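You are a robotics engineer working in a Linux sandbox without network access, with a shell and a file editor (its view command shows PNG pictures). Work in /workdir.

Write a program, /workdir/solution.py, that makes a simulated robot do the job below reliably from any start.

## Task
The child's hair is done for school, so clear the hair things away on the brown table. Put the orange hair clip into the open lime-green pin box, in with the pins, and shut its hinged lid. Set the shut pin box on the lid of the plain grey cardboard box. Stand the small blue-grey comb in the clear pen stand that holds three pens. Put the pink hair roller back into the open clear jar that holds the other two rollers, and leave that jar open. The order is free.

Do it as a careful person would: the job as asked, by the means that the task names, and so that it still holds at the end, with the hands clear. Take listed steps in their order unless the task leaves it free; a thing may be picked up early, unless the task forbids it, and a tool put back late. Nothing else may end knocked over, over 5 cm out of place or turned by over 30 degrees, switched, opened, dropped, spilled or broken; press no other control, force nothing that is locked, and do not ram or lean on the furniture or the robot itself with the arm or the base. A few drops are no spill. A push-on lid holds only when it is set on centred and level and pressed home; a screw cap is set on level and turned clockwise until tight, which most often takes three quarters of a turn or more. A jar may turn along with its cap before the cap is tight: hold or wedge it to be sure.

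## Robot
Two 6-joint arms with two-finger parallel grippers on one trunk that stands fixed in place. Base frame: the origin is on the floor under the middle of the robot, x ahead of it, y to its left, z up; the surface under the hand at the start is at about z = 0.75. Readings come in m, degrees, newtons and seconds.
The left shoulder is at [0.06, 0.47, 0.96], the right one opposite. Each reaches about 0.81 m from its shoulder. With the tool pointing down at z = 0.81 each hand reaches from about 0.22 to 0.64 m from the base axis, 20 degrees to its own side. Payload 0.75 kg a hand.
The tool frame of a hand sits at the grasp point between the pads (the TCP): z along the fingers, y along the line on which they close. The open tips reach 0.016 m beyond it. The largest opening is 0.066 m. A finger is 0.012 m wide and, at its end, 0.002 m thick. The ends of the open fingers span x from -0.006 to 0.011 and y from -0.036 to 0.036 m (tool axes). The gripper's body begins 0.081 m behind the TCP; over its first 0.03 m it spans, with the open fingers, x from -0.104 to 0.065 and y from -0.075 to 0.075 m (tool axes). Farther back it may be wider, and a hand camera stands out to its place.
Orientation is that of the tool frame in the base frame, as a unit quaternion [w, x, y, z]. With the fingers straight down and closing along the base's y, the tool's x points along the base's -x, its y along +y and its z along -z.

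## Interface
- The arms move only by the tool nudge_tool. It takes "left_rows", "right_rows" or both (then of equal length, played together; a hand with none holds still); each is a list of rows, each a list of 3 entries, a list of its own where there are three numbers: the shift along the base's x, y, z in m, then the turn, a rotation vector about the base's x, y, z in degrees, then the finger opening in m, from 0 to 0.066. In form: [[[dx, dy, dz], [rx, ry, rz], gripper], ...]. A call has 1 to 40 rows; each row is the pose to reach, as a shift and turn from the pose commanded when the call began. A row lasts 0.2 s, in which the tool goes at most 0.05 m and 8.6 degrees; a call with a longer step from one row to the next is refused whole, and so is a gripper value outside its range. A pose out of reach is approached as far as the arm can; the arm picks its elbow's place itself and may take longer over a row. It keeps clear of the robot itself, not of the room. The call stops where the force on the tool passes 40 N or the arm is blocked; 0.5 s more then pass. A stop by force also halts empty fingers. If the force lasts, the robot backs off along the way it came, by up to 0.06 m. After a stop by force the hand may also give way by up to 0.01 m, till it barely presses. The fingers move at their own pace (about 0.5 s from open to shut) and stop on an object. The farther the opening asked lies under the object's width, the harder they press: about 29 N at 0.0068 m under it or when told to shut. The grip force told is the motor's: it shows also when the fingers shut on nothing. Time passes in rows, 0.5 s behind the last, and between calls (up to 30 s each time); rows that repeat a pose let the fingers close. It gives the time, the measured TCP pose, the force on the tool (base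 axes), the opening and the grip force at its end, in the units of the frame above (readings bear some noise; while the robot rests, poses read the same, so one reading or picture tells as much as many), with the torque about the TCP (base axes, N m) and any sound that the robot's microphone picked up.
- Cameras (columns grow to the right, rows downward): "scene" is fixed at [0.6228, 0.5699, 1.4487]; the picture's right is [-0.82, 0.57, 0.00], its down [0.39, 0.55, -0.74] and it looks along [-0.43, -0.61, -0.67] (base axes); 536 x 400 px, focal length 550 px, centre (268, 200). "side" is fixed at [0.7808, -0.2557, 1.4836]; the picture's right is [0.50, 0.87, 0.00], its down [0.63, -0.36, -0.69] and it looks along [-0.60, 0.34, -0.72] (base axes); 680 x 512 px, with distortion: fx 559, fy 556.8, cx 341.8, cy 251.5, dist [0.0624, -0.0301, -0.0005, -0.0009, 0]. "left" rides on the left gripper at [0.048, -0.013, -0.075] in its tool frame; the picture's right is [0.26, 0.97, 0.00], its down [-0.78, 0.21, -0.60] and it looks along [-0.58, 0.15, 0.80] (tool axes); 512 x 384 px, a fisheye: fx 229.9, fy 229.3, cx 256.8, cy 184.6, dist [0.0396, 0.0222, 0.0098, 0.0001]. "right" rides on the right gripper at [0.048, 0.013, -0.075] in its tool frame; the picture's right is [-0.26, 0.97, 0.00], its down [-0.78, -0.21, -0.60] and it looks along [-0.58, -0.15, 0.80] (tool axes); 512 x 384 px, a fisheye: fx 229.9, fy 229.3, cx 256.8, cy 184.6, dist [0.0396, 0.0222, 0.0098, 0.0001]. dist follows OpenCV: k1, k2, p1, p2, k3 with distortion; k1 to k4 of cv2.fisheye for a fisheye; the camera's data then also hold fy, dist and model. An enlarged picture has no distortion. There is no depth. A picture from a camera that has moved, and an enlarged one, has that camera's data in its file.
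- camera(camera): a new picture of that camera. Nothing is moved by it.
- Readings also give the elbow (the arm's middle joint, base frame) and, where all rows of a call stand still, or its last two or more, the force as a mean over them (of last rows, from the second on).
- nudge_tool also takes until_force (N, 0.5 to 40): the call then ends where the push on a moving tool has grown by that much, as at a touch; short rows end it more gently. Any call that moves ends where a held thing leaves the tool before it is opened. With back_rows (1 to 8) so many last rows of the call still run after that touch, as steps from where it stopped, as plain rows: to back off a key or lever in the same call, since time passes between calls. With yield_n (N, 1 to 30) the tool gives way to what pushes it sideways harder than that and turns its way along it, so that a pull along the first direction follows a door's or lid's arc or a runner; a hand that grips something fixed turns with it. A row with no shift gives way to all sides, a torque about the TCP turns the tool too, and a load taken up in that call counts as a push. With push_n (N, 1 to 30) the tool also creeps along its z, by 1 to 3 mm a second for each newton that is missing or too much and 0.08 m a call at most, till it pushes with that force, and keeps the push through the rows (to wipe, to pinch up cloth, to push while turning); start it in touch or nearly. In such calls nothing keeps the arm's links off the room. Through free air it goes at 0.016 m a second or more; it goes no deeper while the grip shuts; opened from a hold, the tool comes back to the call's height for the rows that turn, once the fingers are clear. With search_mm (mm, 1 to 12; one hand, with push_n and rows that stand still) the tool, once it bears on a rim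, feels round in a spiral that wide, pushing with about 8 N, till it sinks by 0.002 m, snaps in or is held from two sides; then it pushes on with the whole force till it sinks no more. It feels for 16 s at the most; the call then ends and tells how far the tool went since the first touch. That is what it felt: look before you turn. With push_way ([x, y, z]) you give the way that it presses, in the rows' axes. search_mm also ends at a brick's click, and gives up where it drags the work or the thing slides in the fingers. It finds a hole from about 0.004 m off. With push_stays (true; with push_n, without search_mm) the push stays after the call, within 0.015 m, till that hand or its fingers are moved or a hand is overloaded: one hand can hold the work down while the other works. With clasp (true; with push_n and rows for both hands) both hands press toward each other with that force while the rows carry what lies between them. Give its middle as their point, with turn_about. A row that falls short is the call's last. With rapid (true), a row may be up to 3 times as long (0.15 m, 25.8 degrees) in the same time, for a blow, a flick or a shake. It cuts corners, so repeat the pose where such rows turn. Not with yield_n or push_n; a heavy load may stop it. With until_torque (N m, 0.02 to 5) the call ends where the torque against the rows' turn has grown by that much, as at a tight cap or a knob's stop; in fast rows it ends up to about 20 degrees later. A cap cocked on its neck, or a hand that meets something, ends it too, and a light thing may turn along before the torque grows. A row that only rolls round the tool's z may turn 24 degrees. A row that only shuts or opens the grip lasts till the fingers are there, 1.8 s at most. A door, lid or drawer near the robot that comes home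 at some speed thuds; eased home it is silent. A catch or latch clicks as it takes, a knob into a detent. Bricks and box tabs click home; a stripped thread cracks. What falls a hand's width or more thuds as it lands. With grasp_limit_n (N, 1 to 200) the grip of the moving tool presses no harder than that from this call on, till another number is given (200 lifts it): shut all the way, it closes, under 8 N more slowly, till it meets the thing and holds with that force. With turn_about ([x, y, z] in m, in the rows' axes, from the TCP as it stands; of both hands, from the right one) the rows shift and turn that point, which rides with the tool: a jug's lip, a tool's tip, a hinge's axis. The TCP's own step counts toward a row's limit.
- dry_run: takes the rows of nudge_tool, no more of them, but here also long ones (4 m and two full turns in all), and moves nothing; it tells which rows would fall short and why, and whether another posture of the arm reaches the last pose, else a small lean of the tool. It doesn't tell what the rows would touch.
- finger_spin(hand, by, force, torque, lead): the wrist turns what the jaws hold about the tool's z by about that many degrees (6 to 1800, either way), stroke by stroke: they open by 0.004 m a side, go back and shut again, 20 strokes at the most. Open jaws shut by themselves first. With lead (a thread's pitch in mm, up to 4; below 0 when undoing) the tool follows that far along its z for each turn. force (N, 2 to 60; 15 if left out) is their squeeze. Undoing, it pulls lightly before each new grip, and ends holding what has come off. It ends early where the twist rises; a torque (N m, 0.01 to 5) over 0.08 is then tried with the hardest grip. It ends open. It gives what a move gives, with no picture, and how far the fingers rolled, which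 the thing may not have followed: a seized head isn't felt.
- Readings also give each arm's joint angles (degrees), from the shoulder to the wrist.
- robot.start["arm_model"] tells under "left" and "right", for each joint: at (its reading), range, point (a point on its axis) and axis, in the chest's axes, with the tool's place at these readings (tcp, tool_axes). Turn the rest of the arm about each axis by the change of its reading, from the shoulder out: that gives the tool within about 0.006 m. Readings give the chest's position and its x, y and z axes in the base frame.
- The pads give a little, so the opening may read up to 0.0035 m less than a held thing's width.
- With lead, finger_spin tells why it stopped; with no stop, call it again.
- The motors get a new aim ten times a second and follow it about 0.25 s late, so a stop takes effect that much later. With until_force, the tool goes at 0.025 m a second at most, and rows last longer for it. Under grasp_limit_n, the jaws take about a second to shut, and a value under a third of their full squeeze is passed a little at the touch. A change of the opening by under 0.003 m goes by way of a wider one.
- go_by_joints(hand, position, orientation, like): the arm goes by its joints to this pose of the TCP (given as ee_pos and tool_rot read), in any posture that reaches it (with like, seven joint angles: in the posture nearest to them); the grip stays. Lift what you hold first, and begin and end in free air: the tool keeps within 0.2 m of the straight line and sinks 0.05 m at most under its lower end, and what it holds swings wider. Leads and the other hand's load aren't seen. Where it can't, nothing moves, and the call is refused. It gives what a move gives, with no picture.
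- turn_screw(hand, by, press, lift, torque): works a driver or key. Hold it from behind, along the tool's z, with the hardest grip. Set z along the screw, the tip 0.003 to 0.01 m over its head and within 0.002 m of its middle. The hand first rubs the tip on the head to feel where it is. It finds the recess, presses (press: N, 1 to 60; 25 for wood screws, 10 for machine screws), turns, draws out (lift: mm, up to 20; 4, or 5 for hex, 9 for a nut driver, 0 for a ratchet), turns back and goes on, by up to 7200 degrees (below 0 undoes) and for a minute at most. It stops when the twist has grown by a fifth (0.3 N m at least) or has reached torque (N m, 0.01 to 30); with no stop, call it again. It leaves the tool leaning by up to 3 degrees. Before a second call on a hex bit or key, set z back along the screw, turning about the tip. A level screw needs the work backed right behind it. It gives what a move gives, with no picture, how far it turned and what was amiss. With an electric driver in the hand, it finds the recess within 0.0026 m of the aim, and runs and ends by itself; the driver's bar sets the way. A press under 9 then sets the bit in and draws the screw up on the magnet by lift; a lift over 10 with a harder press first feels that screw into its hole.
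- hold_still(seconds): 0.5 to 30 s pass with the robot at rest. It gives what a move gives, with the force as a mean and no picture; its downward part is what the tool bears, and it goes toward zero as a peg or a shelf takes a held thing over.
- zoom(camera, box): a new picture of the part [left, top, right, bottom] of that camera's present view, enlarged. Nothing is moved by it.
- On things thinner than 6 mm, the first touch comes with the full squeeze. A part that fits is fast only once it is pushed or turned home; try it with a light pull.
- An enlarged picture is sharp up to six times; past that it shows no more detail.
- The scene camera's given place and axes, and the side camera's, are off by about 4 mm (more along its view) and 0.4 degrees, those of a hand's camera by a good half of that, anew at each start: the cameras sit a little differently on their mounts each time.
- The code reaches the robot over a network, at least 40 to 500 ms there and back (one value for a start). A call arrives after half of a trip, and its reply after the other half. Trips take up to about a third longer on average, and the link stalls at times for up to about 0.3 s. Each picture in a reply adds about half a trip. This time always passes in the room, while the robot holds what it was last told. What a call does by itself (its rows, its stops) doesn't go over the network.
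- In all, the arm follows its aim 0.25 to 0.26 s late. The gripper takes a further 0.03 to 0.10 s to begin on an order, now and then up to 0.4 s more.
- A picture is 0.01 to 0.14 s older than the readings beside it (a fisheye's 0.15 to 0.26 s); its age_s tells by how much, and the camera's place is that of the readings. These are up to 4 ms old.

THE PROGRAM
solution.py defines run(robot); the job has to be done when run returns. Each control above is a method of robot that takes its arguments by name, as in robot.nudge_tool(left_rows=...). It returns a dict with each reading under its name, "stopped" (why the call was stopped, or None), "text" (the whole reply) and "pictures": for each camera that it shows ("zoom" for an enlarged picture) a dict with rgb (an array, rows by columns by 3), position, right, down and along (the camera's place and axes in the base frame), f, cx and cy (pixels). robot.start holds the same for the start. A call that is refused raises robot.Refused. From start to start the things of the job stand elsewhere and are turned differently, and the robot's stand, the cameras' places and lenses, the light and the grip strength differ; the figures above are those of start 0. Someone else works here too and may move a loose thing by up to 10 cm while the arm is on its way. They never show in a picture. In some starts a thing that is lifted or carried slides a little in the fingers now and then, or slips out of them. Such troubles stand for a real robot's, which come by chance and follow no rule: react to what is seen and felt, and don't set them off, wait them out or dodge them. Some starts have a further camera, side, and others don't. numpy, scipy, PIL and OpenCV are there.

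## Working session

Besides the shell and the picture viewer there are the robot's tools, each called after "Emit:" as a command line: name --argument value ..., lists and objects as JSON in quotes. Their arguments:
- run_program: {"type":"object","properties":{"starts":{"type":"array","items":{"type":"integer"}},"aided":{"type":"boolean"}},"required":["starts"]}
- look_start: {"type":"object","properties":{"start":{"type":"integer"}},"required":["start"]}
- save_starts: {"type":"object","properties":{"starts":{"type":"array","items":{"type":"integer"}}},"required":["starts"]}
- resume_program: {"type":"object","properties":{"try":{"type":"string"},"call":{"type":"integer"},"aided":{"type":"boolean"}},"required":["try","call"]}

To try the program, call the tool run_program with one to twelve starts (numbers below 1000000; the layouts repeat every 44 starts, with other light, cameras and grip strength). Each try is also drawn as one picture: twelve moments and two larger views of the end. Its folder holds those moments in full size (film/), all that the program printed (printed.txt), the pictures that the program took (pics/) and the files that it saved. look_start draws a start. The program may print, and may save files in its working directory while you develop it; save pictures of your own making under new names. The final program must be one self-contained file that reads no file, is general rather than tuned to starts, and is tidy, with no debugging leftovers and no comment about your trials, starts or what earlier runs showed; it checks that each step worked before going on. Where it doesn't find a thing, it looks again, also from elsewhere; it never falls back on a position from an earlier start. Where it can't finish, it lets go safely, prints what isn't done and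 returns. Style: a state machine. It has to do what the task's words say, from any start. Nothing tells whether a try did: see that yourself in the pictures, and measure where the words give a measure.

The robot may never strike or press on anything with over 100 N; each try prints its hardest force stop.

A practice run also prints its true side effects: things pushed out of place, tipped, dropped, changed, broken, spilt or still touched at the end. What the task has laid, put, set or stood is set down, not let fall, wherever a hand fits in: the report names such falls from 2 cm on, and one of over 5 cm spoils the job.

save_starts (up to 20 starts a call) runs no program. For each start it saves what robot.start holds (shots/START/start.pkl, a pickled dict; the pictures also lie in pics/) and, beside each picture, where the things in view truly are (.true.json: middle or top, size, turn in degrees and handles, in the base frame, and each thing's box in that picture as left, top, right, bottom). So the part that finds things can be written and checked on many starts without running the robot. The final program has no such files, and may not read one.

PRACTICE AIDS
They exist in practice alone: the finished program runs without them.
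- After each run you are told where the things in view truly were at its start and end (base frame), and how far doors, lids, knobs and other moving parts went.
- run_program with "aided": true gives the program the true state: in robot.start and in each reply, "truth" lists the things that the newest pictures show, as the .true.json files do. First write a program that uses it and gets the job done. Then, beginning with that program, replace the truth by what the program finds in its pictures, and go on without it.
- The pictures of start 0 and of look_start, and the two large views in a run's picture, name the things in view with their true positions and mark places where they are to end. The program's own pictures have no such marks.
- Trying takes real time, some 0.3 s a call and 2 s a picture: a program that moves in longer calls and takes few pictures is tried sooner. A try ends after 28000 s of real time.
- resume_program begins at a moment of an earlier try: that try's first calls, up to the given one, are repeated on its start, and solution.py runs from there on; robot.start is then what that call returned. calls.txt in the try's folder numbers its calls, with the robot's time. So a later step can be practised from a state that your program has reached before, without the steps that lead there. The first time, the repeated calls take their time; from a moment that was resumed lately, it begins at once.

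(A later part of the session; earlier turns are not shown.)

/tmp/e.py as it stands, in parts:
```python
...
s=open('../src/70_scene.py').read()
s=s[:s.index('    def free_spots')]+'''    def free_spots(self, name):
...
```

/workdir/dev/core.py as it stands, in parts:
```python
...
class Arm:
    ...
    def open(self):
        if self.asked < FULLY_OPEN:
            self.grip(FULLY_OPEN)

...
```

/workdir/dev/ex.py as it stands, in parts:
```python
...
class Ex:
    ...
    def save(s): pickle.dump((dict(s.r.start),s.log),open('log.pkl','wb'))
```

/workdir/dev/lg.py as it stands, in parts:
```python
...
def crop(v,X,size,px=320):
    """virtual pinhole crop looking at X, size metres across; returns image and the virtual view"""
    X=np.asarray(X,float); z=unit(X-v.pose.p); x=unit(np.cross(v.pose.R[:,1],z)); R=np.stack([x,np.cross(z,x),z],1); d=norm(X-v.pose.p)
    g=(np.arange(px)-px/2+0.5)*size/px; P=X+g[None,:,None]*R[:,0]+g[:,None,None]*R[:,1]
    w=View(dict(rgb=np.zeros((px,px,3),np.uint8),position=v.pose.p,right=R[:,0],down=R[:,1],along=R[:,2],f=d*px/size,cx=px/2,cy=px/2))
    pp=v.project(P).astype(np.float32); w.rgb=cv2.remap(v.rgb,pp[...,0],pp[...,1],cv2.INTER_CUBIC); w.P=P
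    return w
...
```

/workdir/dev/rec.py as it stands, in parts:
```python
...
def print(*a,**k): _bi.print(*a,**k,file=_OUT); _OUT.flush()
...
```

View /workdir/v/ends070.png

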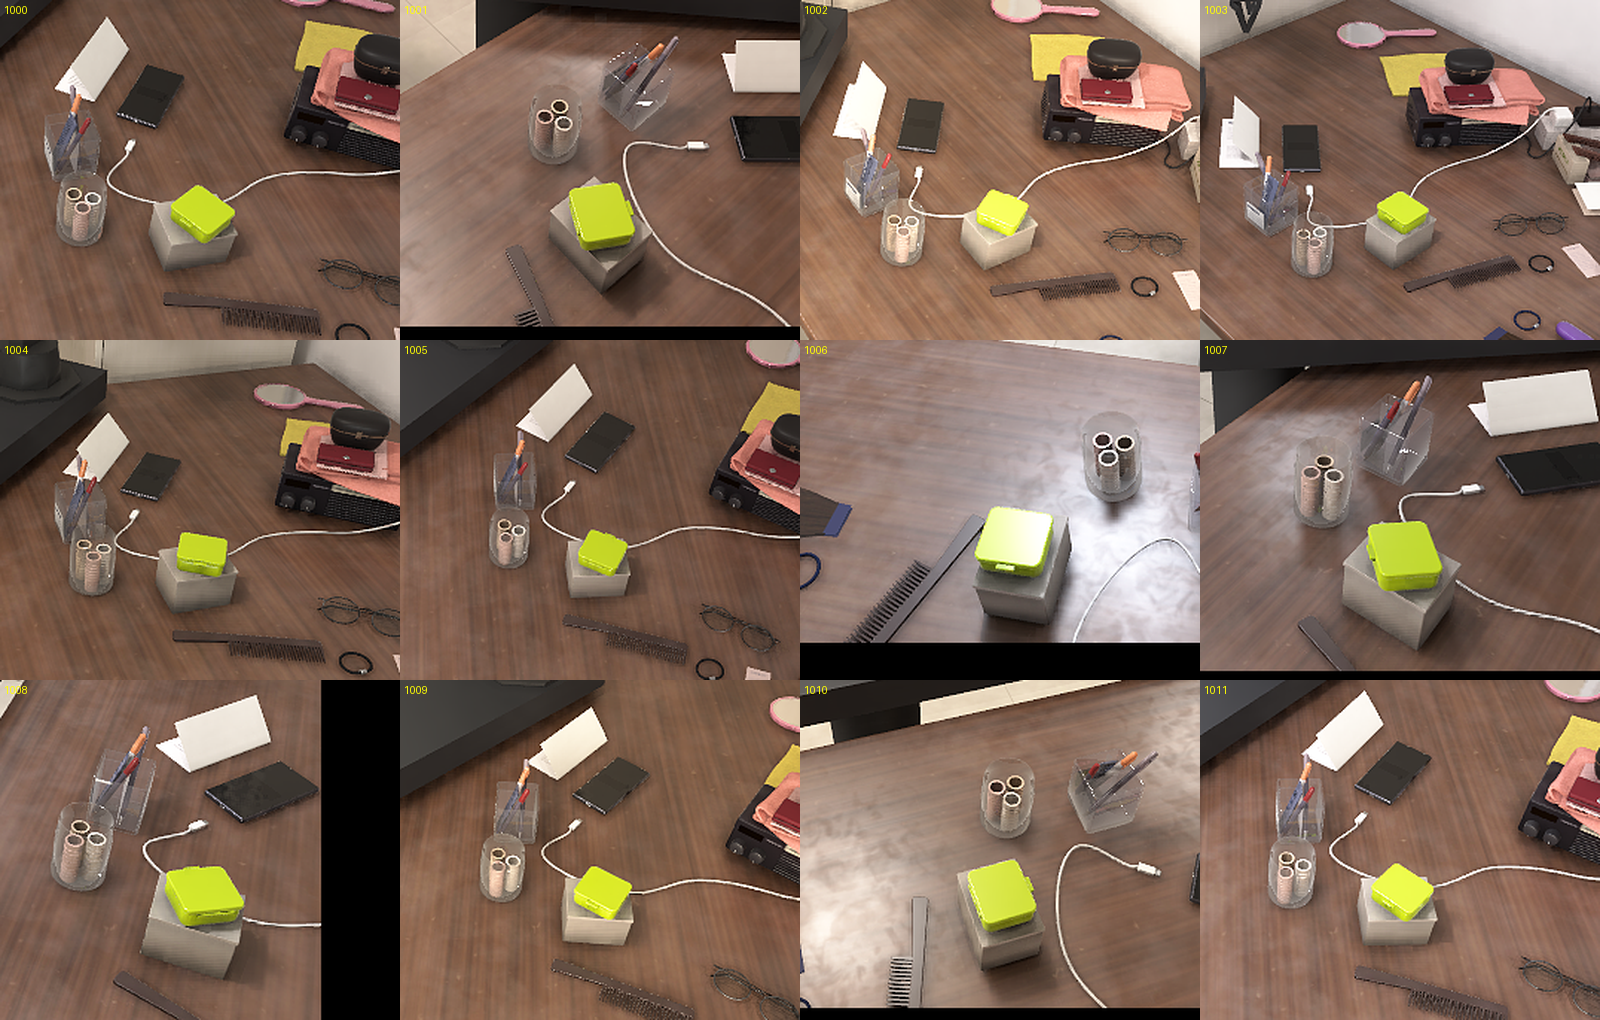

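```bash
cd /workdir/runs; ls 070_start1001/pics | grep png | tr '\n' ' '; python3 - <<'E'
from PIL import Image, ImageDraw
import glob,re,os
def seq(run):
    return sorted(glob.glob(f'/workdir/runs/{run}/pics/*.png'))
a=seq('070_start1001'); names=[os.path.basename(f) for f in a]
sc=[i for i,n in enumerate(names) if 'scene' in n]; print([names[i] for i in sc])
k=sc[-1]
fs=a[k-3:k+1]+['/workdir/runs/070_start1011/pics/%s.png'%n for n in('278_left','289_left','295_scene','317_left')]
W=Image.new('RGB',(4*400,2*300))
for i,f in enumerate(fs):
    im=Image.open(f).convert('RGB').resize((400,300)); ImageDraw.Draw(im).text((4,4),f.split('/')[3][-4:]+' '+os.path.basename(f),fill=(255,255,0)); W.paste(im,(400*(i%4),300*(i//4)))
W.save('/workdir/v/troubles070.png')
E
```

```text
000_left.png 000_right.png 000_scene.png 000_side.png 004_scene.png 006_right.png 009_right.png 011_right.png 014_right.png 016_left.png 019_left.png 021_left.png 024_left.png 027_left.png 031_left.png 036_right.png 041_right.png 049_right.png 051_right.png 055_right.png 073_right.png 077_right.png 082_left.png 087_left.png 095_left.png 097_left.png 100_left.png 118_left.png 121_left.png 125_left.png 129_left.png 138_left.png 140_left.png 144_left.png 158_left.png 162_left.png 168_right.png 172_right.png 178_right.png 181_right.png 184_right.png 199_right.png 203_right.png 206_right.png 210_right.png 224_scene.png 227_right.png 229_right.png 231_right.png 234_right.png 236_left.png 238_left.png 240_left.png 242_left.png 247_right.png 251_right.png 263_right.png 265_right.png 268_right.png 271_right.png 274_right.png 286_right.png 289_right.png 292_right.png 308_right.png 311_right.png 317_left.png 321_left.png 327_left.png 329_left.png 332_left.png 334_left.png 338_left.png 350_left.png 353_left.png ['000_scene.png',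 '004_scene.png', '224_scene.png']
```

View /workdir/v/troubles070.png

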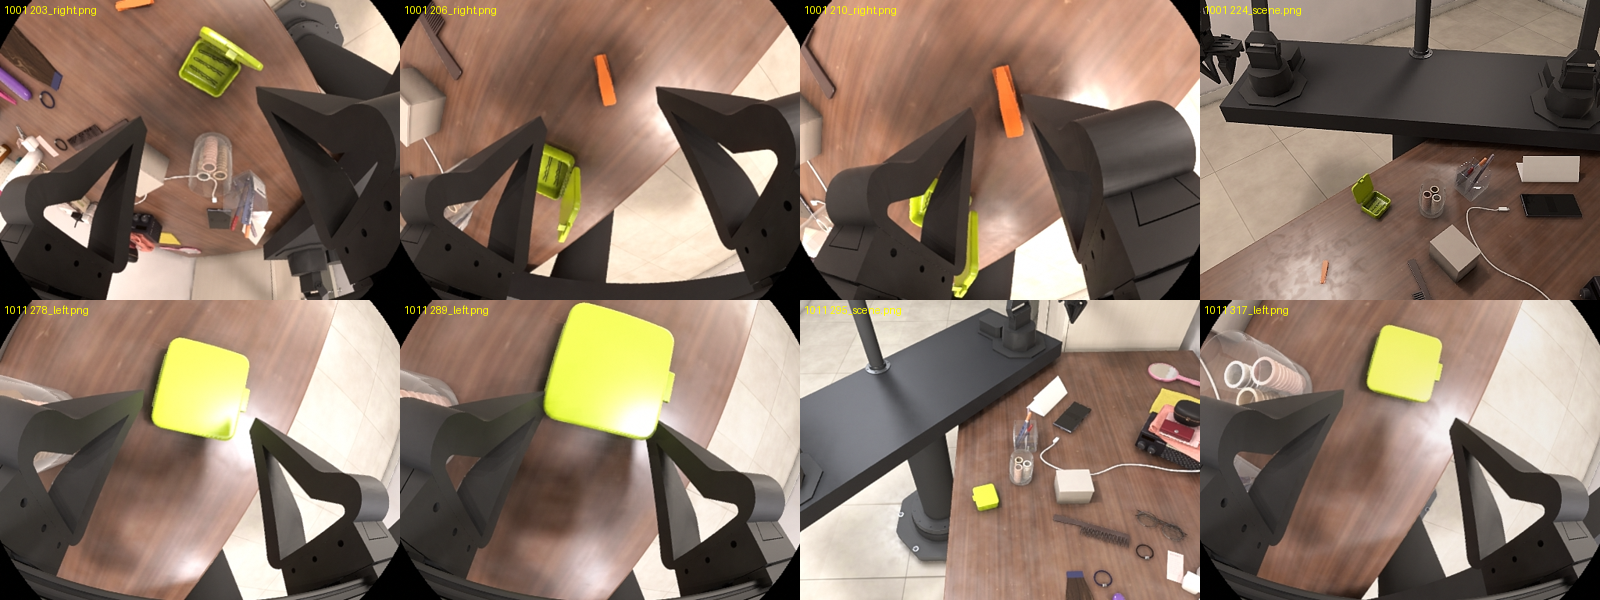

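Emit:
run_program --starts '[1012,1013,1014,1015,1016,1017,1018,1019,1020,1021,1022]'

```text
start 1012: the program ran to its end; ended at 401 s after 194 calls; force stops 0; side effects: none; picture: runs/071_start1012/film.png
truly, at the start (base frame, m): orange hair clip middle [0.334, -0.096, 0.751], turned -64.0 degrees; pin box middle [0.397, -0.107, 0.76], turned 137.0 degrees; pin box lid middle [0.37, -0.136, 0.799], turned to 101.1 degrees (shut 0.0, open 115.0); gift box lid middle [0.54, 0.04, 0.811], turned -90.0 degrees; fine comb middle [0.251, 0.2, 0.751], turned -90.0 degrees; pen stand middle [0.42, 0.23, 0.788], turned -90.0 degrees; hair roller middle [0.213, -0.072, 0.78], turned 87.0 degrees; roller jar middle [0.4, 0.1, 0.794], turned -90.0 degrees; orange hair clip jaw middle [0.335, -0.098, 0.758], turned to -0.0 degrees (shut 0.0, open 26.0); hair pin middle [0.388, -0.117, 0.755], turned 142.0 degrees; hair pin middle [0.397, -0.107, 0.755], turned 137.0 degrees; hair pin middle [0.407, -0.096, 0.755], turned 133.0 degrees; pen middle [0.413, 0.203, 0.811], turned -91.0 degrees; hair roller middle [0.392, 0.114, 0.784], turned -145.0 degrees; hair roller middle [0.415, 0.1, 0.784], turned -145.0 degrees; pen middle [0.413, 0.236, 0.812], turned -87.0 degrees
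truly, at the end (base frame, m): orange hair clip middle [0.545, 0.036, 0.82], turned -45.0 degrees; pin box middle [0.543, 0.037, 0.823], turned -180.0 degrees; pin box lid middle [0.543, 0.038, 0.837], turned to -0.0 degrees (shut 0.0, open 115.0); gift box lid middle [0.54, 0.04, 0.811], turned -90.0 degrees; fine comb middle [0.405, 0.219, 0.801], turned -89.0 degrees; pen stand middle [0.42, 0.23, 0.788], turned -90.0 degrees; hair roller middle [0.392, 0.087, 0.784], turned 117.0 degrees; roller jar middle [0.4, 0.098, 0.794], turned -93.0 degrees; pen middle [0.414, 0.236, 0.813], turned -83.0 degrees; pen middle [0.43, 0.242, 0.808], turned -89.0 degrees; folded notice middle [0.523, 0.444, 0.765], its own corners [[0.44, 0.408, 0.75], [0.46, 0.392, 0.807], [0.561, 0.516, 0.807], [0.541, 0.533, 0.75]], 53% lying open; pen middle [0.414, 0.203, 0.812], turned -91.0 degrees; hair piece middle [0.51, -0.325, 0.753], its own corners [[0.491, -0.185, 0.753], [0.471, -0.425, 0.753], [0.543, -0.465, 0.753], [0.529, -0.185, 0.753]], 100% lying open; hairbrush middle [0.598, -0.358, 0.77], turned -90.0 degrees; charging plug middle [0.524, 0.245, 0.753], turned 141.0 degrees; phone middle [0.596, 0.353, 0.754], turned 141.0 degrees
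truly, parts that move: pin box lid turns from 0 (shut) to 115 (open) degrees: 101.1 at the start, 0 to 101.1 on the way, -0 at the end; orange hair clip jaw turns from 0 (shut) to 26 (open) degrees: -0 at the start, -0 to -0 on the way, -0 at the end; section clip jaw turns from 0 (shut) to 26 (open) degrees: -0 at the start, -0 to -0 on the way, -0 at the end

start 1013: the program ran to its end; ended at 601 s after 280 calls; force stops 0; side effects: none; picture: runs/071_start1013/film.png
truly, at the start (base frame, m): orange hair clip middle [0.506, -0.211, 0.751], turned 165.0 degrees; pin box middle [0.636, -0.175, 0.76], turned 109.0 degrees; pin box lid middle [0.599, -0.187, 0.799], turned to 101.1 degrees (shut 0.0, open 115.0); gift box lid middle [0.601, 0.092, 0.811], turned -45.0 degrees; fine comb middle [0.284, 0.001, 0.751], turned -45.0 degrees; pen stand middle [0.382, 0.141, 0.788], turned -45.0 degrees; hair roller middle [0.556, -0.128, 0.78], turned 38.0 degrees; roller jar middle [0.46, 0.035, 0.794], turned -45.0 degrees; pen middle [0.373, 0.141, 0.812], turned -42.0 degrees; pen middle [0.396, 0.118, 0.811], turned -46.0 degrees; pen middle [0.381, 0.157, 0.808], turned -44.0 degrees; hair roller middle [0.445, 0.04, 0.784], turned -100.0 degrees; hair roller middle [0.471, 0.046, 0.784], turned -100.0 degrees; orange hair clip jaw middle [0.503, -0.211, 0.758], turned to -0.0 degrees (shut 0.0, open 26.0); charging plug middle [0.445, 0.225, 0.753], turned -174.0 degrees; hair pin middle [0.623, -0.179, 0.755], turned 114.0 degrees
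truly, at the end (base frame, m): orange hair clip middle [0.604, 0.088, 0.82], turned -155.0 degrees; pin box middle [0.605, 0.09, 0.823], turned -180.0 degrees; pin box lid middle [0.605, 0.09, 0.837], turned to -0.0 degrees (shut 0.0, open 115.0); gift box lid middle [0.601, 0.092, 0.811], turned -45.0 degrees; fine comb middle [0.375, 0.127, 0.801], turned -43.0 degrees; pen stand middle [0.382, 0.141, 0.788], turned -45.0 degrees; hair roller middle [0.463, 0.022, 0.784], turned 39.0 degrees; roller jar middle [0.46, 0.036, 0.794], turned -45.0 degrees; folded notice middle [0.304, 0.366, 0.765], its own corners [[0.27, 0.282, 0.75], [0.295, 0.284, 0.807], [0.279, 0.443, 0.807], [0.253, 0.441, 0.75]], 53% lying open; phone middle [0.419, 0.352, 0.754], turned -174.0 degrees; pen middle [0.381, 0.157, 0.808], turned -44.0 degrees; charging plug middle [0.445, 0.225, 0.753], turned -174.0 degrees; pen middle [0.374, 0.141, 0.813], turned -40.0 degrees; pen middle [0.396, 0.118, 0.812], turned -45.0 degrees; right wardrobe door middle [-0.001, 0.811, 1.019], turned to 0.0 degrees (shut 0.0, open 88.0)
truly, parts that move: pin box lid turns from 0 (shut) to 115 (open) degrees: 101.1 at the start, 0 to 108.6 on the way, -0 at the end; orange hair clip jaw turns from 0 (shut) to 26 (open) degrees: -0 at the start, -0 to -0 on the way, -0 at the end; right wardrobe door turns from 0 (shut) to 88 (open) degrees: 0 at the start, 0 to 0 on the way, 0 at the end; card wallet flap turns from 0 (shut) to 170 (open) degrees: -0 at the start, -0 to -0 on the way, -0 at the end

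start 1014: the program ran to its end; ended at 366 s after 192 calls; force stops 0; side effects: none; picture: runs/071_start1014/film.png
truly, at the start (base frame, m): orange hair clip middle [0.469, -0.21, 0.751], turned 107.0 degrees; pin box middle [0.447, -0.046, 0.76], turned 98.0 degrees; pin box lid middle [0.407, -0.051, 0.799], turned to 101.1 degrees (shut 0.0, open 115.0); gift box lid middle [0.59, 0.09, 0.811], turned -90.0 degrees; fine comb middle [0.301, 0.25, 0.751], turned -90.0 degrees; pen stand middle [0.47, 0.28, 0.788], turned -90.0 degrees; hair roller middle [0.37, -0.007, 0.78], turned 98.0 degrees; roller jar middle [0.45, 0.15, 0.794], turned -90.0 degrees; hair pin middle [0.433, -0.047, 0.755], turned 103.0 degrees; hair pin middle [0.447, -0.046, 0.755], turned 98.0 degrees; orange hair clip jaw middle [0.468, -0.207, 0.758], turned to -0.0 degrees (shut 0.0, open 26.0); hair pin middle [0.461, -0.044, 0.755], turned 93.0 degrees; pen middle [0.463, 0.253, 0.811], turned -91.0 degrees; hair roller middle [0.442, 0.164, 0.784], turned -145.0 degrees; pen middle [0.463, 0.286, 0.812], turned -87.0 degrees; hair roller middle [0.465, 0.15, 0.784], turned -145.0 degrees
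truly, at the end (base frame, m): orange hair clip middle [0.593, 0.089, 0.82], turned -16.0 degrees; pin box middle [0.59, 0.091, 0.823], turned 121.0 degrees; pin box lid middle [0.591, 0.091, 0.837], turned to -0.0 degrees (shut 0.0, open 115.0); gift box lid middle [0.59, 0.09, 0.811], turned -90.0 degrees; fine comb middle [0.455, 0.273, 0.801], turned -88.0 degrees; pen stand middle [0.47, 0.28, 0.788], turned -90.0 degrees; hair roller middle [0.443, 0.14, 0.784], turned 53.0 degrees; roller jar middle [0.449, 0.151, 0.794], turned -89.0 degrees; pen middle [0.464, 0.286, 0.813], turned -86.0 degrees; pen middle [0.48, 0.292, 0.808], turned -89.0 degrees; pen middle [0.463, 0.253, 0.811], turned -89.0 degrees; folded notice middle [0.573, 0.494, 0.765], its own corners [[0.49, 0.458, 0.75], [0.51, 0.442, 0.807], [0.611, 0.566, 0.807], [0.591, 0.583, 0.75]], 53% lying open; hair roller middle [0.442, 0.164, 0.784], turned -144.0 degrees; charging plug middle [0.574, 0.295, 0.753], turned 141.0 degrees; hair piece middle [0.56, -0.275, 0.753], its own corners [[0.541, -0.135, 0.753], [0.521, -0.375, 0.753], [0.593, -0.415, 0.753], [0.579, -0.135, 0.753]], 100% lying open; hair roller middle [0.465, 0.15, 0.784], turned -144.0 degrees
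truly, parts that move: pin box lid turns from 0 (shut) to 115 (open) degrees: 101.1 at the start, 0 to 101.1 on the way, -0 at the end; orange hair clip jaw turns from 0 (shut) to 26 (open) degrees: -0 at the start, -0 to -0 on the way, -0 at the end; section clip jaw turns from 0 (shut) to 26 (open) degrees: -0 at the start, -0 to -0 on the way, -0 at the end

start 1015: the program ran to its end; ended at 508 s after 241 calls; force stops 0; side effects: none; picture: runs/071_start1015/film.png
truly, at the start (base frame, m): orange hair clip middle [0.509, -0.167, 0.751], turned 116.0 degrees; pin box middle [0.627, -0.067, 0.76], turned -125.0 degrees; pin box lid middle [0.659, -0.09, 0.799], turned to 101.1 degrees (shut 0.0, open 115.0); gift box lid middle [0.601, 0.163, 0.811], turned -45.0 degrees; fine comb middle [0.284, 0.071, 0.751], turned -45.0 degrees; pen stand middle [0.382, 0.212, 0.788], turned -45.0 degrees; hair roller middle [0.423, -0.096, 0.78], turned 45.0 degrees; roller jar middle [0.46, 0.106, 0.794], turned -45.0 degrees; pen middle [0.373, 0.211, 0.812], turned -42.0 degrees; pen middle [0.396, 0.188, 0.811], turned -46.0 degrees; pen middle [0.381, 0.228, 0.808], turned -44.0 degrees; hair roller middle [0.445, 0.11, 0.784], turned -100.0 degrees; hair roller middle [0.471, 0.117, 0.784], turned -100.0 degrees; orange hair clip jaw middle [0.508, -0.164, 0.758], turned to -0.0 degrees (shut 0.0, open 26.0); charging plug middle [0.445, 0.296, 0.753], turned -174.0 degrees; gift box middle [0.601, 0.163, 0.779], turned -45.0 degrees
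truly, at the end (base frame, m): orange hair clip middle [0.604, 0.162, 0.82], turned 164.0 degrees; pin box middle [0.605, 0.161, 0.823], turned -165.0 degrees; pin box lid middle [0.604, 0.161, 0.837], turned to -0.0 degrees (shut 0.0, open 115.0); gift box lid middle [0.601, 0.163, 0.811], turned -45.0 degrees; fine comb middle [0.375, 0.197, 0.801], turned -44.0 degrees; pen stand middle [0.382, 0.212, 0.788], turned -45.0 degrees; hair roller middle [0.463, 0.09, 0.784], turned 31.0 degrees; roller jar middle [0.46, 0.105, 0.794], turned -47.0 degrees; folded notice middle [0.304, 0.436, 0.765], its own corners [[0.27, 0.352, 0.75], [0.295, 0.355, 0.807], [0.279, 0.514, 0.807], [0.253, 0.511, 0.75]], 53% lying open; phone middle [0.419, 0.423, 0.754], turned -174.0 degrees; pen middle [0.381, 0.228, 0.808], turned -44.0 degrees; pen middle [0.373, 0.212, 0.813], turned -41.0 degrees; charging plug middle [0.445, 0.296, 0.753], turned -174.0 degrees; pen middle [0.396, 0.188, 0.812], turned -47.0 degrees
truly, parts that move: pin box lid turns from 0 (shut) to 115 (open) degrees: 101.1 at the start, -0 to 101.5 on the way, -0 at the end; orange hair clip jaw turns from 0 (shut) to 26 (open) degrees: -0 at the start, -0 to -0 on the way, -0 at the end; radio tuning knob turns from 0 (shut) to 270 (open) degrees: 0 at the start, 0 to 0 on the way, 0 at the end

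start 1016: the program ran to its end; ended at 537 s after 269 calls; force stops 0; side effects: none; picture: runs/071_start1016/film.png
truly, at the start (base frame, m): orange hair clip middle [0.491, -0.158, 0.751], turned 41.0 degrees; pin box middle [0.582, -0.148, 0.76], turned -153.0 degrees; pin box lid middle [0.6, -0.184, 0.799], turned to 101.1 degrees (shut 0.0, open 115.0); gift box lid middle [0.601, 0.092, 0.811], turned -45.0 degrees; fine comb middle [0.284, 0.001, 0.751], turned -45.0 degrees; pen stand middle [0.382, 0.141, 0.788], turned -45.0 degrees; hair roller middle [0.486, -0.116, 0.78], turned 12.0 degrees; roller jar middle [0.46, 0.035, 0.794], turned -45.0 degrees; pen middle [0.373, 0.141, 0.812], turned -42.0 degrees; pen middle [0.396, 0.118, 0.811], turned -46.0 degrees; pen middle [0.381, 0.157, 0.808], turned -44.0 degrees; hair roller middle [0.445, 0.04, 0.784], turned -100.0 degrees; hair roller middle [0.471, 0.046, 0.784], turned -100.0 degrees; orange hair clip jaw middle [0.493, -0.157, 0.758], turned to -0.0 degrees (shut 0.0, open 26.0); charging plug middle [0.445, 0.225, 0.753], turned -174.0 degrees; folded notice middle [0.304, 0.366, 0.765], its own corners [[0.27, 0.282, 0.75], [0.295, 0.284, 0.807], [0.279, 0.443, 0.807], [0.253, 0.441, 0.75]], 53% lying open
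truly, at the end (base frame, m): orange hair clip middle [0.603, 0.088, 0.82], turned -47.0 degrees; pin box middle [0.604, 0.088, 0.823], turned 180.0 degrees; pin box lid middle [0.604, 0.089, 0.837], turned to -0.0 degrees (shut 0.0, open 115.0); gift box lid middle [0.601, 0.092, 0.811], turned -45.0 degrees; fine comb middle [0.375, 0.127, 0.801], turned -43.0 degrees; pen stand middle [0.382, 0.141, 0.788], turned -45.0 degrees; hair roller middle [0.463, 0.023, 0.784], turned 26.0 degrees; roller jar middle [0.46, 0.036, 0.794], turned -47.0 degrees; folded notice middle [0.304, 0.366, 0.765], its own corners [[0.27, 0.282, 0.75], [0.295, 0.284, 0.807], [0.279, 0.443, 0.807], [0.253, 0.441, 0.75]], 53% lying open; phone middle [0.419, 0.352, 0.754], turned -174.0 degrees; pen middle [0.381, 0.157, 0.808], turned -44.0 degrees; charging plug middle [0.445, 0.225, 0.753], turned -174.0 degrees; pen middle [0.373, 0.141, 0.813], turned -41.0 degrees; pen middle [0.396, 0.118, 0.812], turned -47.0 degrees; right wardrobe door middle [-0.001, 0.811, 1.019], turned to 0.0 degrees (shut 0.0, open 88.0)
truly, parts that move: pin box lid turns from 0 (shut) to 115 (open) degrees: 101.1 at the start, 0 to 101.1 on the way, -0 at the end; orange hair clip jaw turns from 0 (shut) to 26 (open) degrees: -0 at the start, -0 to -0 on the way, -0 at the end; right wardrobe door turns from 0 (shut) to 88 (open) degrees: 0 at the start, 0 to 0 on the way, 0 at the end; card wallet flap turns from 0 (shut) to 170 (open) degrees: -0 at the start, -0 to -0 on the way, -0 at the end

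start 1017: the program ran to its end; ended at 506 s after 230 calls; force stops 0; side effects: none; picture: runs/071_start1017/film.png
truly, at the start (base frame, m): orange hair clip middle [0.265, -0.233, 0.751], turned -91.0 degrees; pin box middle [0.396, -0.111, 0.76], turned 78.0 degrees; pin box lid middle [0.358, -0.102, 0.799], turned to 101.1 degrees (shut 0.0, open 115.0); gift box lid middle [0.59, -0.01, 0.811], turned -90.0 degrees; fine comb middle [0.301, 0.15, 0.751], turned -90.0 degrees; pen stand middle [0.47, 0.18, 0.788], turned -90.0 degrees; hair roller middle [0.319, -0.142, 0.78], turned 129.0 degrees; roller jar middle [0.45, 0.05, 0.794], turned -90.0 degrees; orange hair clip jaw middle [0.265, -0.236, 0.758], turned to -0.0 degrees (shut 0.0, open 26.0); pen middle [0.463, 0.153, 0.811], turned -91.0 degrees; pen middle [0.463, 0.186, 0.812], turned -87.0 degrees; hair roller middle [0.442, 0.063, 0.784], turned -145.0 degrees; hair pin middle [0.383, -0.108, 0.755], turned 83.0 degrees; hair pin middle [0.397, -0.111, 0.755], turned 78.0 degrees; hair pin middle [0.411, -0.114, 0.755], turned 73.0 degrees; pen middle [0.48, 0.192, 0.808], turned -89.0 degrees
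truly, at the end (base frame, m): orange hair clip middle [0.593, -0.012, 0.82], turned -163.0 degrees; pin box middle [0.594, -0.011, 0.823], turned 60.0 degrees; pin box lid middle [0.594, -0.012, 0.837], turned to -0.0 degrees (shut 0.0, open 115.0); gift box lid middle [0.59, -0.01, 0.811], turned -90.0 degrees; fine comb middle [0.455, 0.175, 0.801], turned -89.0 degrees; pen stand middle [0.47, 0.18, 0.788], turned -90.0 degrees; hair roller middle [0.442, 0.039, 0.784], turned 113.0 degrees; roller jar middle [0.449, 0.05, 0.794], turned -90.0 degrees; hair piece middle [0.56, -0.375, 0.753], its own corners [[0.541, -0.235, 0.753], [0.521, -0.475, 0.753], [0.593, -0.515, 0.753], [0.579, -0.235, 0.753]], 100% lying open; folded notice middle [0.574, 0.393, 0.765], its own corners [[0.49, 0.358, 0.75], [0.51, 0.342, 0.807], [0.611, 0.466, 0.807], [0.591, 0.483, 0.75]], 53% lying open; pen middle [0.464, 0.186, 0.813], turned -86.0 degrees; pen middle [0.48, 0.192, 0.808], turned -89.0 degrees; pen middle [0.463, 0.153, 0.811], turned -91.0 degrees; hairbrush middle [0.648, -0.408, 0.77], turned -90.0 degrees
truly, parts that move: pin box lid turns from 0 (shut) to 115 (open) degrees: 101.1 at the start, 0 to 101.1 on the way, -0 at the end; orange hair clip jaw turns from 0 (shut) to 26 (open) degrees: -0 at the start, -0 to -0 on the way, -0 at the end; section clip jaw turns from 0 (shut) to 26 (open) degrees: -0 at the start, -0 to -0 on the way, -0 at the end

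start 1018: the program ran to its end; ended at 523 s after 278 calls; force stops 0; side effects: none; picture: runs/071_start1018/film.png
truly, at the start (base frame, m): orange hair clip middle [0.559, -0.081, 0.751], turned -16.0 degrees; pin box middle [0.522, 0.042, 0.76], turned -135.0 degrees; pin box lid middle [0.55, 0.014, 0.799], turned to 101.1 degrees (shut 0.0, open 115.0); gift box lid middle [0.601, 0.163, 0.811], turned -45.0 degrees; fine comb middle [0.284, 0.071, 0.751], turned -45.0 degrees; pen stand middle [0.382, 0.212, 0.788], turned -45.0 degrees; hair roller middle [0.51, -0.091, 0.78], turned 42.0 degrees; roller jar middle [0.46, 0.106, 0.794], turned -45.0 degrees; pen middle [0.373, 0.211, 0.812], turned -42.0 degrees; pen middle [0.381, 0.228, 0.808], turned -44.0 degrees; pen middle [0.396, 0.188, 0.811], turned -46.0 degrees; hair roller middle [0.445, 0.11, 0.784], turned -100.0 degrees; hair roller middle [0.471, 0.117, 0.784], turned -100.0 degrees; charging plug middle [0.445, 0.296, 0.753], turned -174.0 degrees; folded notice middle [0.304, 0.436, 0.765], its own corners [[0.27, 0.352, 0.75], [0.295, 0.355, 0.807], [0.279, 0.514, 0.807], [0.253, 0.511, 0.75]], 53% lying open; phone middle [0.419, 0.423, 0.754], turned -174.0 degrees
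truly, at the end (base frame, m): orange hair clip middle [0.598, 0.169, 0.819], turned 31.0 degrees; pin box middle [0.603, 0.166, 0.823], turned -149.0 degrees; pin box lid middle [0.603, 0.166, 0.837], turned to -0.0 degrees (shut 0.0, open 115.0); gift box lid middle [0.601, 0.163, 0.811], turned -45.0 degrees; fine comb middle [0.375, 0.197, 0.801], turned -45.0 degrees; pen stand middle [0.382, 0.212, 0.788], turned -45.0 degrees; hair roller middle [0.469, 0.093, 0.784], turned 57.0 degrees; roller jar middle [0.463, 0.106, 0.794], turned -45.0 degrees; folded notice middle [0.304, 0.436, 0.765], its own corners [[0.27, 0.352, 0.75], [0.295, 0.355, 0.807], [0.279, 0.514, 0.807], [0.253, 0.511, 0.75]], 53% lying open; phone middle [0.419, 0.423, 0.754], turned -174.0 degrees; pen middle [0.381, 0.228, 0.808], turned -44.0 degrees; pen middle [0.374, 0.211, 0.812], turned -38.0 degrees; charging plug middle [0.445, 0.296, 0.753], turned -174.0 degrees; pen middle [0.396, 0.188, 0.811], turned -48.0 degrees; radio tuning knob middle [0.662, 0.443, 0.777], turned to 0.0 degrees (shut 0.0, open 270.0)
truly, parts that move: pin box lid turns from 0 (shut) to 115 (open) degrees: 101.1 at the start, -0 to 101.1 on the way, -0 at the end; orange hair clip jaw turns from 0 (shut) to 26 (open) degrees: -0 at the start, -0 to -0 on the way, -0 at the end; radio tuning knob turns from 0 (shut) to 270 (open) degrees: 0 at the start, 0 to 0 on the way, 0 at the end

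start 1019: the program ran to its end; ended at 551 s after 271 calls; force stops 0; side effects: none; picture: runs/071_start1019/film.png
truly, at the start (base frame, m): orange hair clip middle [0.646, -0.206, 0.751], turned -143.0 degrees; pin box middle [0.505, -0.002, 0.76], turned -138.0 degrees; pin box lid middle [0.532, -0.031, 0.799], turned to 101.1 degrees (shut 0.0, open 115.0); gift box lid middle [0.566, 0.127, 0.811], turned -45.0 degrees; fine comb middle [0.248, 0.036, 0.751], turned -45.0 degrees; pen stand middle [0.346, 0.177, 0.788], turned -45.0 degrees; hair roller middle [0.491, -0.08, 0.78], turned 93.0 degrees; roller jar middle [0.424, 0.071, 0.794], turned -45.0 degrees; pen middle [0.36, 0.153, 0.811], turned -46.0 degrees; pen middle [0.337, 0.176, 0.812], turned -42.0 degrees; pen middle [0.345, 0.192, 0.808], turned -44.0 degrees; hair roller middle [0.409, 0.075, 0.784], turned -100.0 degrees; hair roller middle [0.435, 0.081, 0.784], turned -100.0 degrees; charging plug middle [0.409, 0.261, 0.753], turned -174.0 degrees; gift box middle [0.566, 0.127, 0.779], turned -45.0 degrees; phone middle [0.384, 0.388, 0.754], turned -174.0 degrees
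truly, at the end (base frame, m): orange hair clip middle [0.564, 0.138, 0.823], turned -151.0 degrees; pin box middle [0.57, 0.129, 0.823], turned -149.0 degrees; pin box lid middle [0.57, 0.129, 0.837], turned to -0.0 degrees (shut 0.0, open 115.0); gift box lid middle [0.566, 0.127, 0.811], turned -45.0 degrees; fine comb middle [0.339, 0.163, 0.801], turned -43.0 degrees; pen stand middle [0.346, 0.177, 0.788], turned -45.0 degrees; hair roller middle [0.429, 0.058, 0.784], turned 92.0 degrees; roller jar middle [0.425, 0.07, 0.794], turned -45.0 degrees; folded notice middle [0.269, 0.401, 0.765], its own corners [[0.234, 0.317, 0.75], [0.26, 0.32, 0.807], [0.244, 0.479, 0.807], [0.218, 0.476, 0.75]], 53% lying open; phone middle [0.384, 0.388, 0.754], turned -174.0 degrees; pen middle [0.345, 0.192, 0.808], turned -44.0 degrees; charging plug middle [0.409, 0.261, 0.753], turned -174.0 degrees; pen middle [0.338, 0.177, 0.813], turned -40.0 degrees; pen middle [0.36, 0.153, 0.811], turned -46.0 degrees; radio tuning knob middle [0.627, 0.407, 0.777], turned to 0.0 degrees (shut 0.0, open 270.0); trinket box lid middle [0.692, 0.5, 0.904], turned to -0.0 degrees (shut 0.0, open 105.0)
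truly, parts that move: pin box lid turns from 0 (shut) to 115 (open) degrees: 101.1 at the start, 0 to 101.1 on the way, -0 at the end; radio tuning knob turns from 0 (shut) to 270 (open) degrees: 0 at the start, 0 to 0 on the way, 0 at the end; trinket box lid turns from 0 (shut) to 105 (open) degrees: -0 at the start, -0 to -0 on the way, -0 at the end; orange hair clip jaw turns from 0 (shut) to 26 (open) degrees: -0 at the start, -0 to -0 on the way, -0 at the end; card wallet flap turns from 0 (shut) to 170 (open) degrees: -0 at the start, -0 to -0 on the way, -0 at the end; right arm of the glasses turns from 0 (shut) to 78 (open) degrees: -0 at the start, -0 to -0 on the way, -0 at the end

start 1020: the program ran to its end; ended at 427 s after 199 calls; force stops 0; side effects: none; picture: runs/071_start1020/film.png
truly, at the start (base frame, m): orange hair clip middle [0.428, -0.14, 0.751], turned -93.0 degrees; pin box middle [0.359, -0.17, 0.76], turned -131.0 degrees; pin box lid middle [0.389, -0.196, 0.799], turned to 101.1 degrees (shut 0.0, open 115.0); gift box lid middle [0.54, -0.06, 0.811], turned -90.0 degrees; fine comb middle [0.251, 0.1, 0.751], turned -90.0 degrees; pen stand middle [0.42, 0.13, 0.788], turned -90.0 degrees; hair roller middle [0.282, -0.084, 0.78], turned -163.0 degrees; roller jar middle [0.4, 0.0, 0.794], turned -90.0 degrees; pen middle [0.413, 0.103, 0.811], turned -91.0 degrees; pen middle [0.413, 0.136, 0.812], turned -87.0 degrees; pen middle [0.43, 0.142, 0.808], turned -89.0 degrees; hair roller middle [0.392, 0.013, 0.784], turned -145.0 degrees; hair roller middle [0.415, 0.0, 0.784], turned -145.0 degrees; charging plug middle [0.524, 0.145, 0.753], turned 141.0 degrees; gift box middle [0.54,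 -0.06, 0.779], turned -90.0 degrees; orange hair clip jaw middle [0.428, -0.143, 0.758], turned to -0.0 degrees (shut 0.0, open 26.0)
truly, at the end (base frame, m): orange hair clip middle [0.543, -0.057, 0.82], turned 114.0 degrees; pin box middle [0.542, -0.059, 0.823], turned 74.0 degrees; pin box lid middle [0.543, -0.059, 0.837], turned to -0.0 degrees (shut 0.0, open 115.0); gift box lid middle [0.54, -0.06, 0.811], turned -90.0 degrees; fine comb middle [0.403, 0.125, 0.801], turned -89.0 degrees; pen stand middle [0.419, 0.13, 0.788], turned -91.0 degrees; hair roller middle [0.393, -0.01, 0.784], turned -177.0 degrees; roller jar middle [0.4, 0.0, 0.794], turned -88.0 degrees; hair piece middle [0.51, -0.425, 0.753], its own corners [[0.491, -0.285, 0.753], [0.471, -0.525, 0.753], [0.543, -0.565, 0.753], [0.529, -0.285, 0.753]], 100% lying open; folded notice middle [0.524, 0.343, 0.765], its own corners [[0.44, 0.308, 0.75], [0.46, 0.292, 0.807], [0.561, 0.416, 0.807], [0.541, 0.433, 0.75]], 53% lying open; hairbrush middle [0.598, -0.458, 0.77], turned -90.0 degrees; pen middle [0.413, 0.136, 0.813], turned -87.0 degrees; pen middle [0.429, 0.141, 0.808], turned -91.0 degrees; hair band crimp middle [0.575, -0.319, 0.753], turned -90.0 degrees; hair band middle [0.575, -0.303, 0.752]; pen middle [0.411, 0.103, 0.811], turned -92.0 degrees
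truly, parts that move: pin box lid turns from 0 (shut) to 115 (open) degrees: 101.1 at the start, 0 to 101.2 on the way, -0 at the end; orange hair clip jaw turns from 0 (shut) to 26 (open) degrees: -0 at the start, -0 to -0 on the way, -0 at the end

start 1021: the program ran to its end; ended at 457 s after 240 calls; force stops 0; side effects: none; picture: runs/071_start1021/film.png
truly, at the start (base frame, m): orange hair clip middle [0.273, -0.139, 0.751], turned -35.0 degrees; pin box middle [0.436, 0.007, 0.76], turned 51.0 degrees; pin box lid middle [0.405, 0.032, 0.799], turned to 101.1 degrees (shut 0.0, open 115.0); gift box lid middle [0.59, 0.09, 0.811], turned -90.0 degrees; fine comb middle [0.301, 0.25, 0.751], turned -90.0 degrees; pen stand middle [0.47, 0.28, 0.788], turned -90.0 degrees; hair roller middle [0.35, -0.018, 0.78], turned -166.0 degrees; roller jar middle [0.45, 0.15, 0.794], turned -90.0 degrees; orange hair clip jaw middle [0.275, -0.141, 0.758], turned to -0.0 degrees (shut 0.0, open 26.0); hair pin middle [0.426, 0.016, 0.755], turned 56.0 degrees; hair pin middle [0.437, 0.007, 0.755], turned 51.0 degrees; hair pin middle [0.447, -0.002, 0.755], turned 46.0 degrees; hair roller middle [0.466, 0.15, 0.784], turned -145.0 degrees; hair roller middle [0.443, 0.163, 0.784], turned -145.0 degrees; pen middle [0.463, 0.253, 0.811], turned -91.0 degrees; pen middle [0.463, 0.286, 0.812], turned -87.0 degrees
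truly, at the end (base frame, m): orange hair clip middle [0.589, 0.087, 0.82], turned -140.0 degrees; pin box middle [0.593, 0.088, 0.823], turned -1.0 degrees; pin box lid middle [0.593, 0.088, 0.837], turned to 0.0 degrees (shut 0.0, open 115.0); gift box lid middle [0.59, 0.09, 0.811], turned -90.0 degrees; fine comb middle [0.455, 0.271, 0.805], turned 90.0 degrees; pen stand middle [0.47, 0.28, 0.788], turned -90.0 degrees; hair roller middle [0.441, 0.138, 0.784], turned -150.0 degrees; roller jar middle [0.45, 0.15, 0.794], turned -89.0 degrees; pen middle [0.464, 0.286, 0.813], turned -86.0 degrees; pen middle [0.48, 0.292, 0.808], turned -89.0 degrees; pen middle [0.463, 0.253, 0.812], turned -91.0 degrees; folded notice middle [0.574, 0.493, 0.765], its own corners [[0.49, 0.458, 0.75], [0.51, 0.442, 0.807], [0.611, 0.566, 0.807], [0.591, 0.583, 0.75]], 53% lying open; hair roller middle [0.442, 0.164, 0.784], turned -144.0 degrees; hair piece middle [0.56, -0.275, 0.753], its own corners [[0.541, -0.135, 0.753], [0.521, -0.375, 0.753], [0.593, -0.415, 0.753], [0.579, -0.135, 0.753]], 100% lying open; charging plug middle [0.574, 0.295, 0.753], turned 141.0 degrees; hair roller middle [0.465, 0.15, 0.784], turned -144.0 degrees
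truly, parts that move: pin box lid turns from 0 (shut) to 115 (open) degrees: 101.1 at the start, 0 to 101.1 on the way, 0 at the end; orange hair clip jaw turns from 0 (shut) to 26 (open) degrees: -0 at the start, -0 to -0 on the way, -0 at the end; section clip jaw turns from 0 (shut) to 26 (open) degrees: -0 at the start, -0 to -0 on the way, -0 at the end

start 1022: the program ran to its end; ended at 524 s after 276 calls; force stops 0; side effects: none; picture: runs/071_start1022/film.png
truly, at the start (base frame, m): orange hair clip middle [0.285, -0.158, 0.751], turned -63.0 degrees; pin box middle [0.434, 0.065, 0.76], turned 85.0 degrees; pin box lid middle [0.394, 0.068, 0.799], turned to 101.1 degrees (shut 0.0, open 115.0); gift box lid middle [0.59, 0.09, 0.811], turned -90.0 degrees; fine comb middle [0.301, 0.25, 0.751], turned -90.0 degrees; pen stand middle [0.47, 0.28, 0.788], turned -90.0 degrees; hair roller middle [0.337, -0.01, 0.78], turned -42.0 degrees; roller jar middle [0.45, 0.15, 0.794], turned -90.0 degrees; orange hair clip jaw middle [0.286, -0.16, 0.758], turned to -0.0 degrees (shut 0.0, open 26.0); hair pin middle [0.42, 0.066, 0.755], turned 90.0 degrees; hair pin middle [0.434, 0.065, 0.755], turned 85.0 degrees; hair pin middle [0.448, 0.063, 0.755], turned 80.0 degrees; pen middle [0.463, 0.253, 0.811], turned -91.0 degrees; hair roller middle [0.465, 0.15, 0.784], turned -145.0 degrees; hair roller middle [0.442, 0.164, 0.784], turned -145.0 degrees; pen middle [0.463, 0.286, 0.812], turned -87.0 degrees
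truly, at the end (base frame, m): orange hair clip middle [0.598, 0.09, 0.819], turned -75.0 degrees; pin box middle [0.592, 0.088, 0.823], turned 107.0 degrees; pin box lid middle [0.593, 0.088, 0.837], turned to -0.0 degrees (shut 0.0, open 115.0); gift box lid middle [0.59, 0.09, 0.811], turned -90.0 degrees; fine comb middle [0.454, 0.274, 0.801], turned 90.0 degrees; pen stand middle [0.47, 0.28, 0.788], turned -90.0 degrees; hair roller middle [0.443, 0.138, 0.784], turned -40.0 degrees; roller jar middle [0.449, 0.151, 0.794], turned -89.0 degrees; pen middle [0.464, 0.286, 0.813], turned -86.0 degrees; pen middle [0.48, 0.292, 0.808], turned -89.0 degrees; pen middle [0.463, 0.253, 0.811], turned -91.0 degrees; folded notice middle [0.573, 0.494, 0.765], its own corners [[0.49, 0.458, 0.75], [0.51, 0.442, 0.807], [0.611, 0.566, 0.807], [0.591, 0.583, 0.75]], 53% lying open; hair roller middle [0.442, 0.164, 0.784], turned -143.0 degrees; hair piece middle [0.56, -0.275, 0.753], its own corners [[0.541, -0.135, 0.753], [0.521, -0.375, 0.753], [0.593, -0.415, 0.753], [0.579, -0.135, 0.753]], 100% lying open; charging plug middle [0.574, 0.295, 0.753], turned 141.0 degrees; hair roller middle [0.465, 0.15, 0.784], turned -143.0 degrees
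truly, parts that move: pin box lid turns from 0 (shut) to 115 (open) degrees: 101.1 at the start, 0 to 101.1 on the way, -0 at the end; orange hair clip jaw turns from 0 (shut) to 26 (open) degrees: -0 at the start, -0 to -0 on the way, -0 at the end; section clip jaw turns from 0 (shut) to 26 (open) degrees: -0 at the start, -0 to -0 on the way, -0 at the end
Trouble: the left arm stopped: stopped in row 14 (left hand): the held thing left the tool; the commanded pose is now the measured one
```

```bash
cd /workdir/dev; cat > ends.py <<'E'
# usage: ends.py RUN  -> v/endsRUN.png : the last hand pictures of the pen stand are not kept apart, so this shows the end scenes
import sys,glob,numpy as np,scipy.ndimage as nd
from PIL import Image, ImageDraw
ds=sorted(glob.glob('/workdir/runs/%s_start*'%sys.argv[1]))
W=Image.new('RGB',(4*300,3*255))
for k,d in enumerate(ds):
    im=Image.open(sorted(glob.glob(d+'/film/*.png'))[-1]).convert('RGB')
    a=np.asarray(im).astype(int); g=(a[...,1]>150)&(a[...,1]-a[...,2]>90)&(a[...,1]>=a[...,0])
    l,n=nd.label(g); sz=nd.sum(g,l,range(1,n+1)); cy,cx=nd.center_of_mass(g,l,1+int(np.argmax(sz)))
    w=im.size[0]*0.42; h=w*340/400
    c=im.crop((int(cx-w/2),int(cy-h*0.62),int(cx+w/2),int(cy+h*0.38))).resize((300,255),Image.LANCZOS)
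    ImageDraw.Draw(c).text((4,4),d.split('start')[-1],fill=(255,255,0)); W.paste(c,(300*(k%4),255*(k//4)))
W.save('/workdir/v/ends%s.png'%sys.argv[1])
E
python3 ends.py 071
python3 - <<'E'
from PIL import Image, ImageDraw
import glob,os
a=sorted(glob.glob('/workdir/runs/071_start1022/pics/*.png')); sc=[i for i,f in enumerate(a) if 'scene' in f]; print([os.path.basename(a[i]) for i in sc])
k=sc[-1]; fs=a[k-2:k+1]
W=Image.open('/workdir/v/ends071.png'); V=Image.new('RGB',(1200,765+300)); V.paste(W,(0,0))
for i,f in enumerate(fs):
    im=Image.open(f).convert('RGB').resize((400,300)); ImageDraw.Draw(im).text((4,4),'1022 '+os.path.basename(f),fill=(255,255,0)); V.paste(im,(400*i,765))
V.save('/workdir/v/ends071b.png')
E
```

```text
['000_scene.png', '004_scene.png', '106_scene.png']
```

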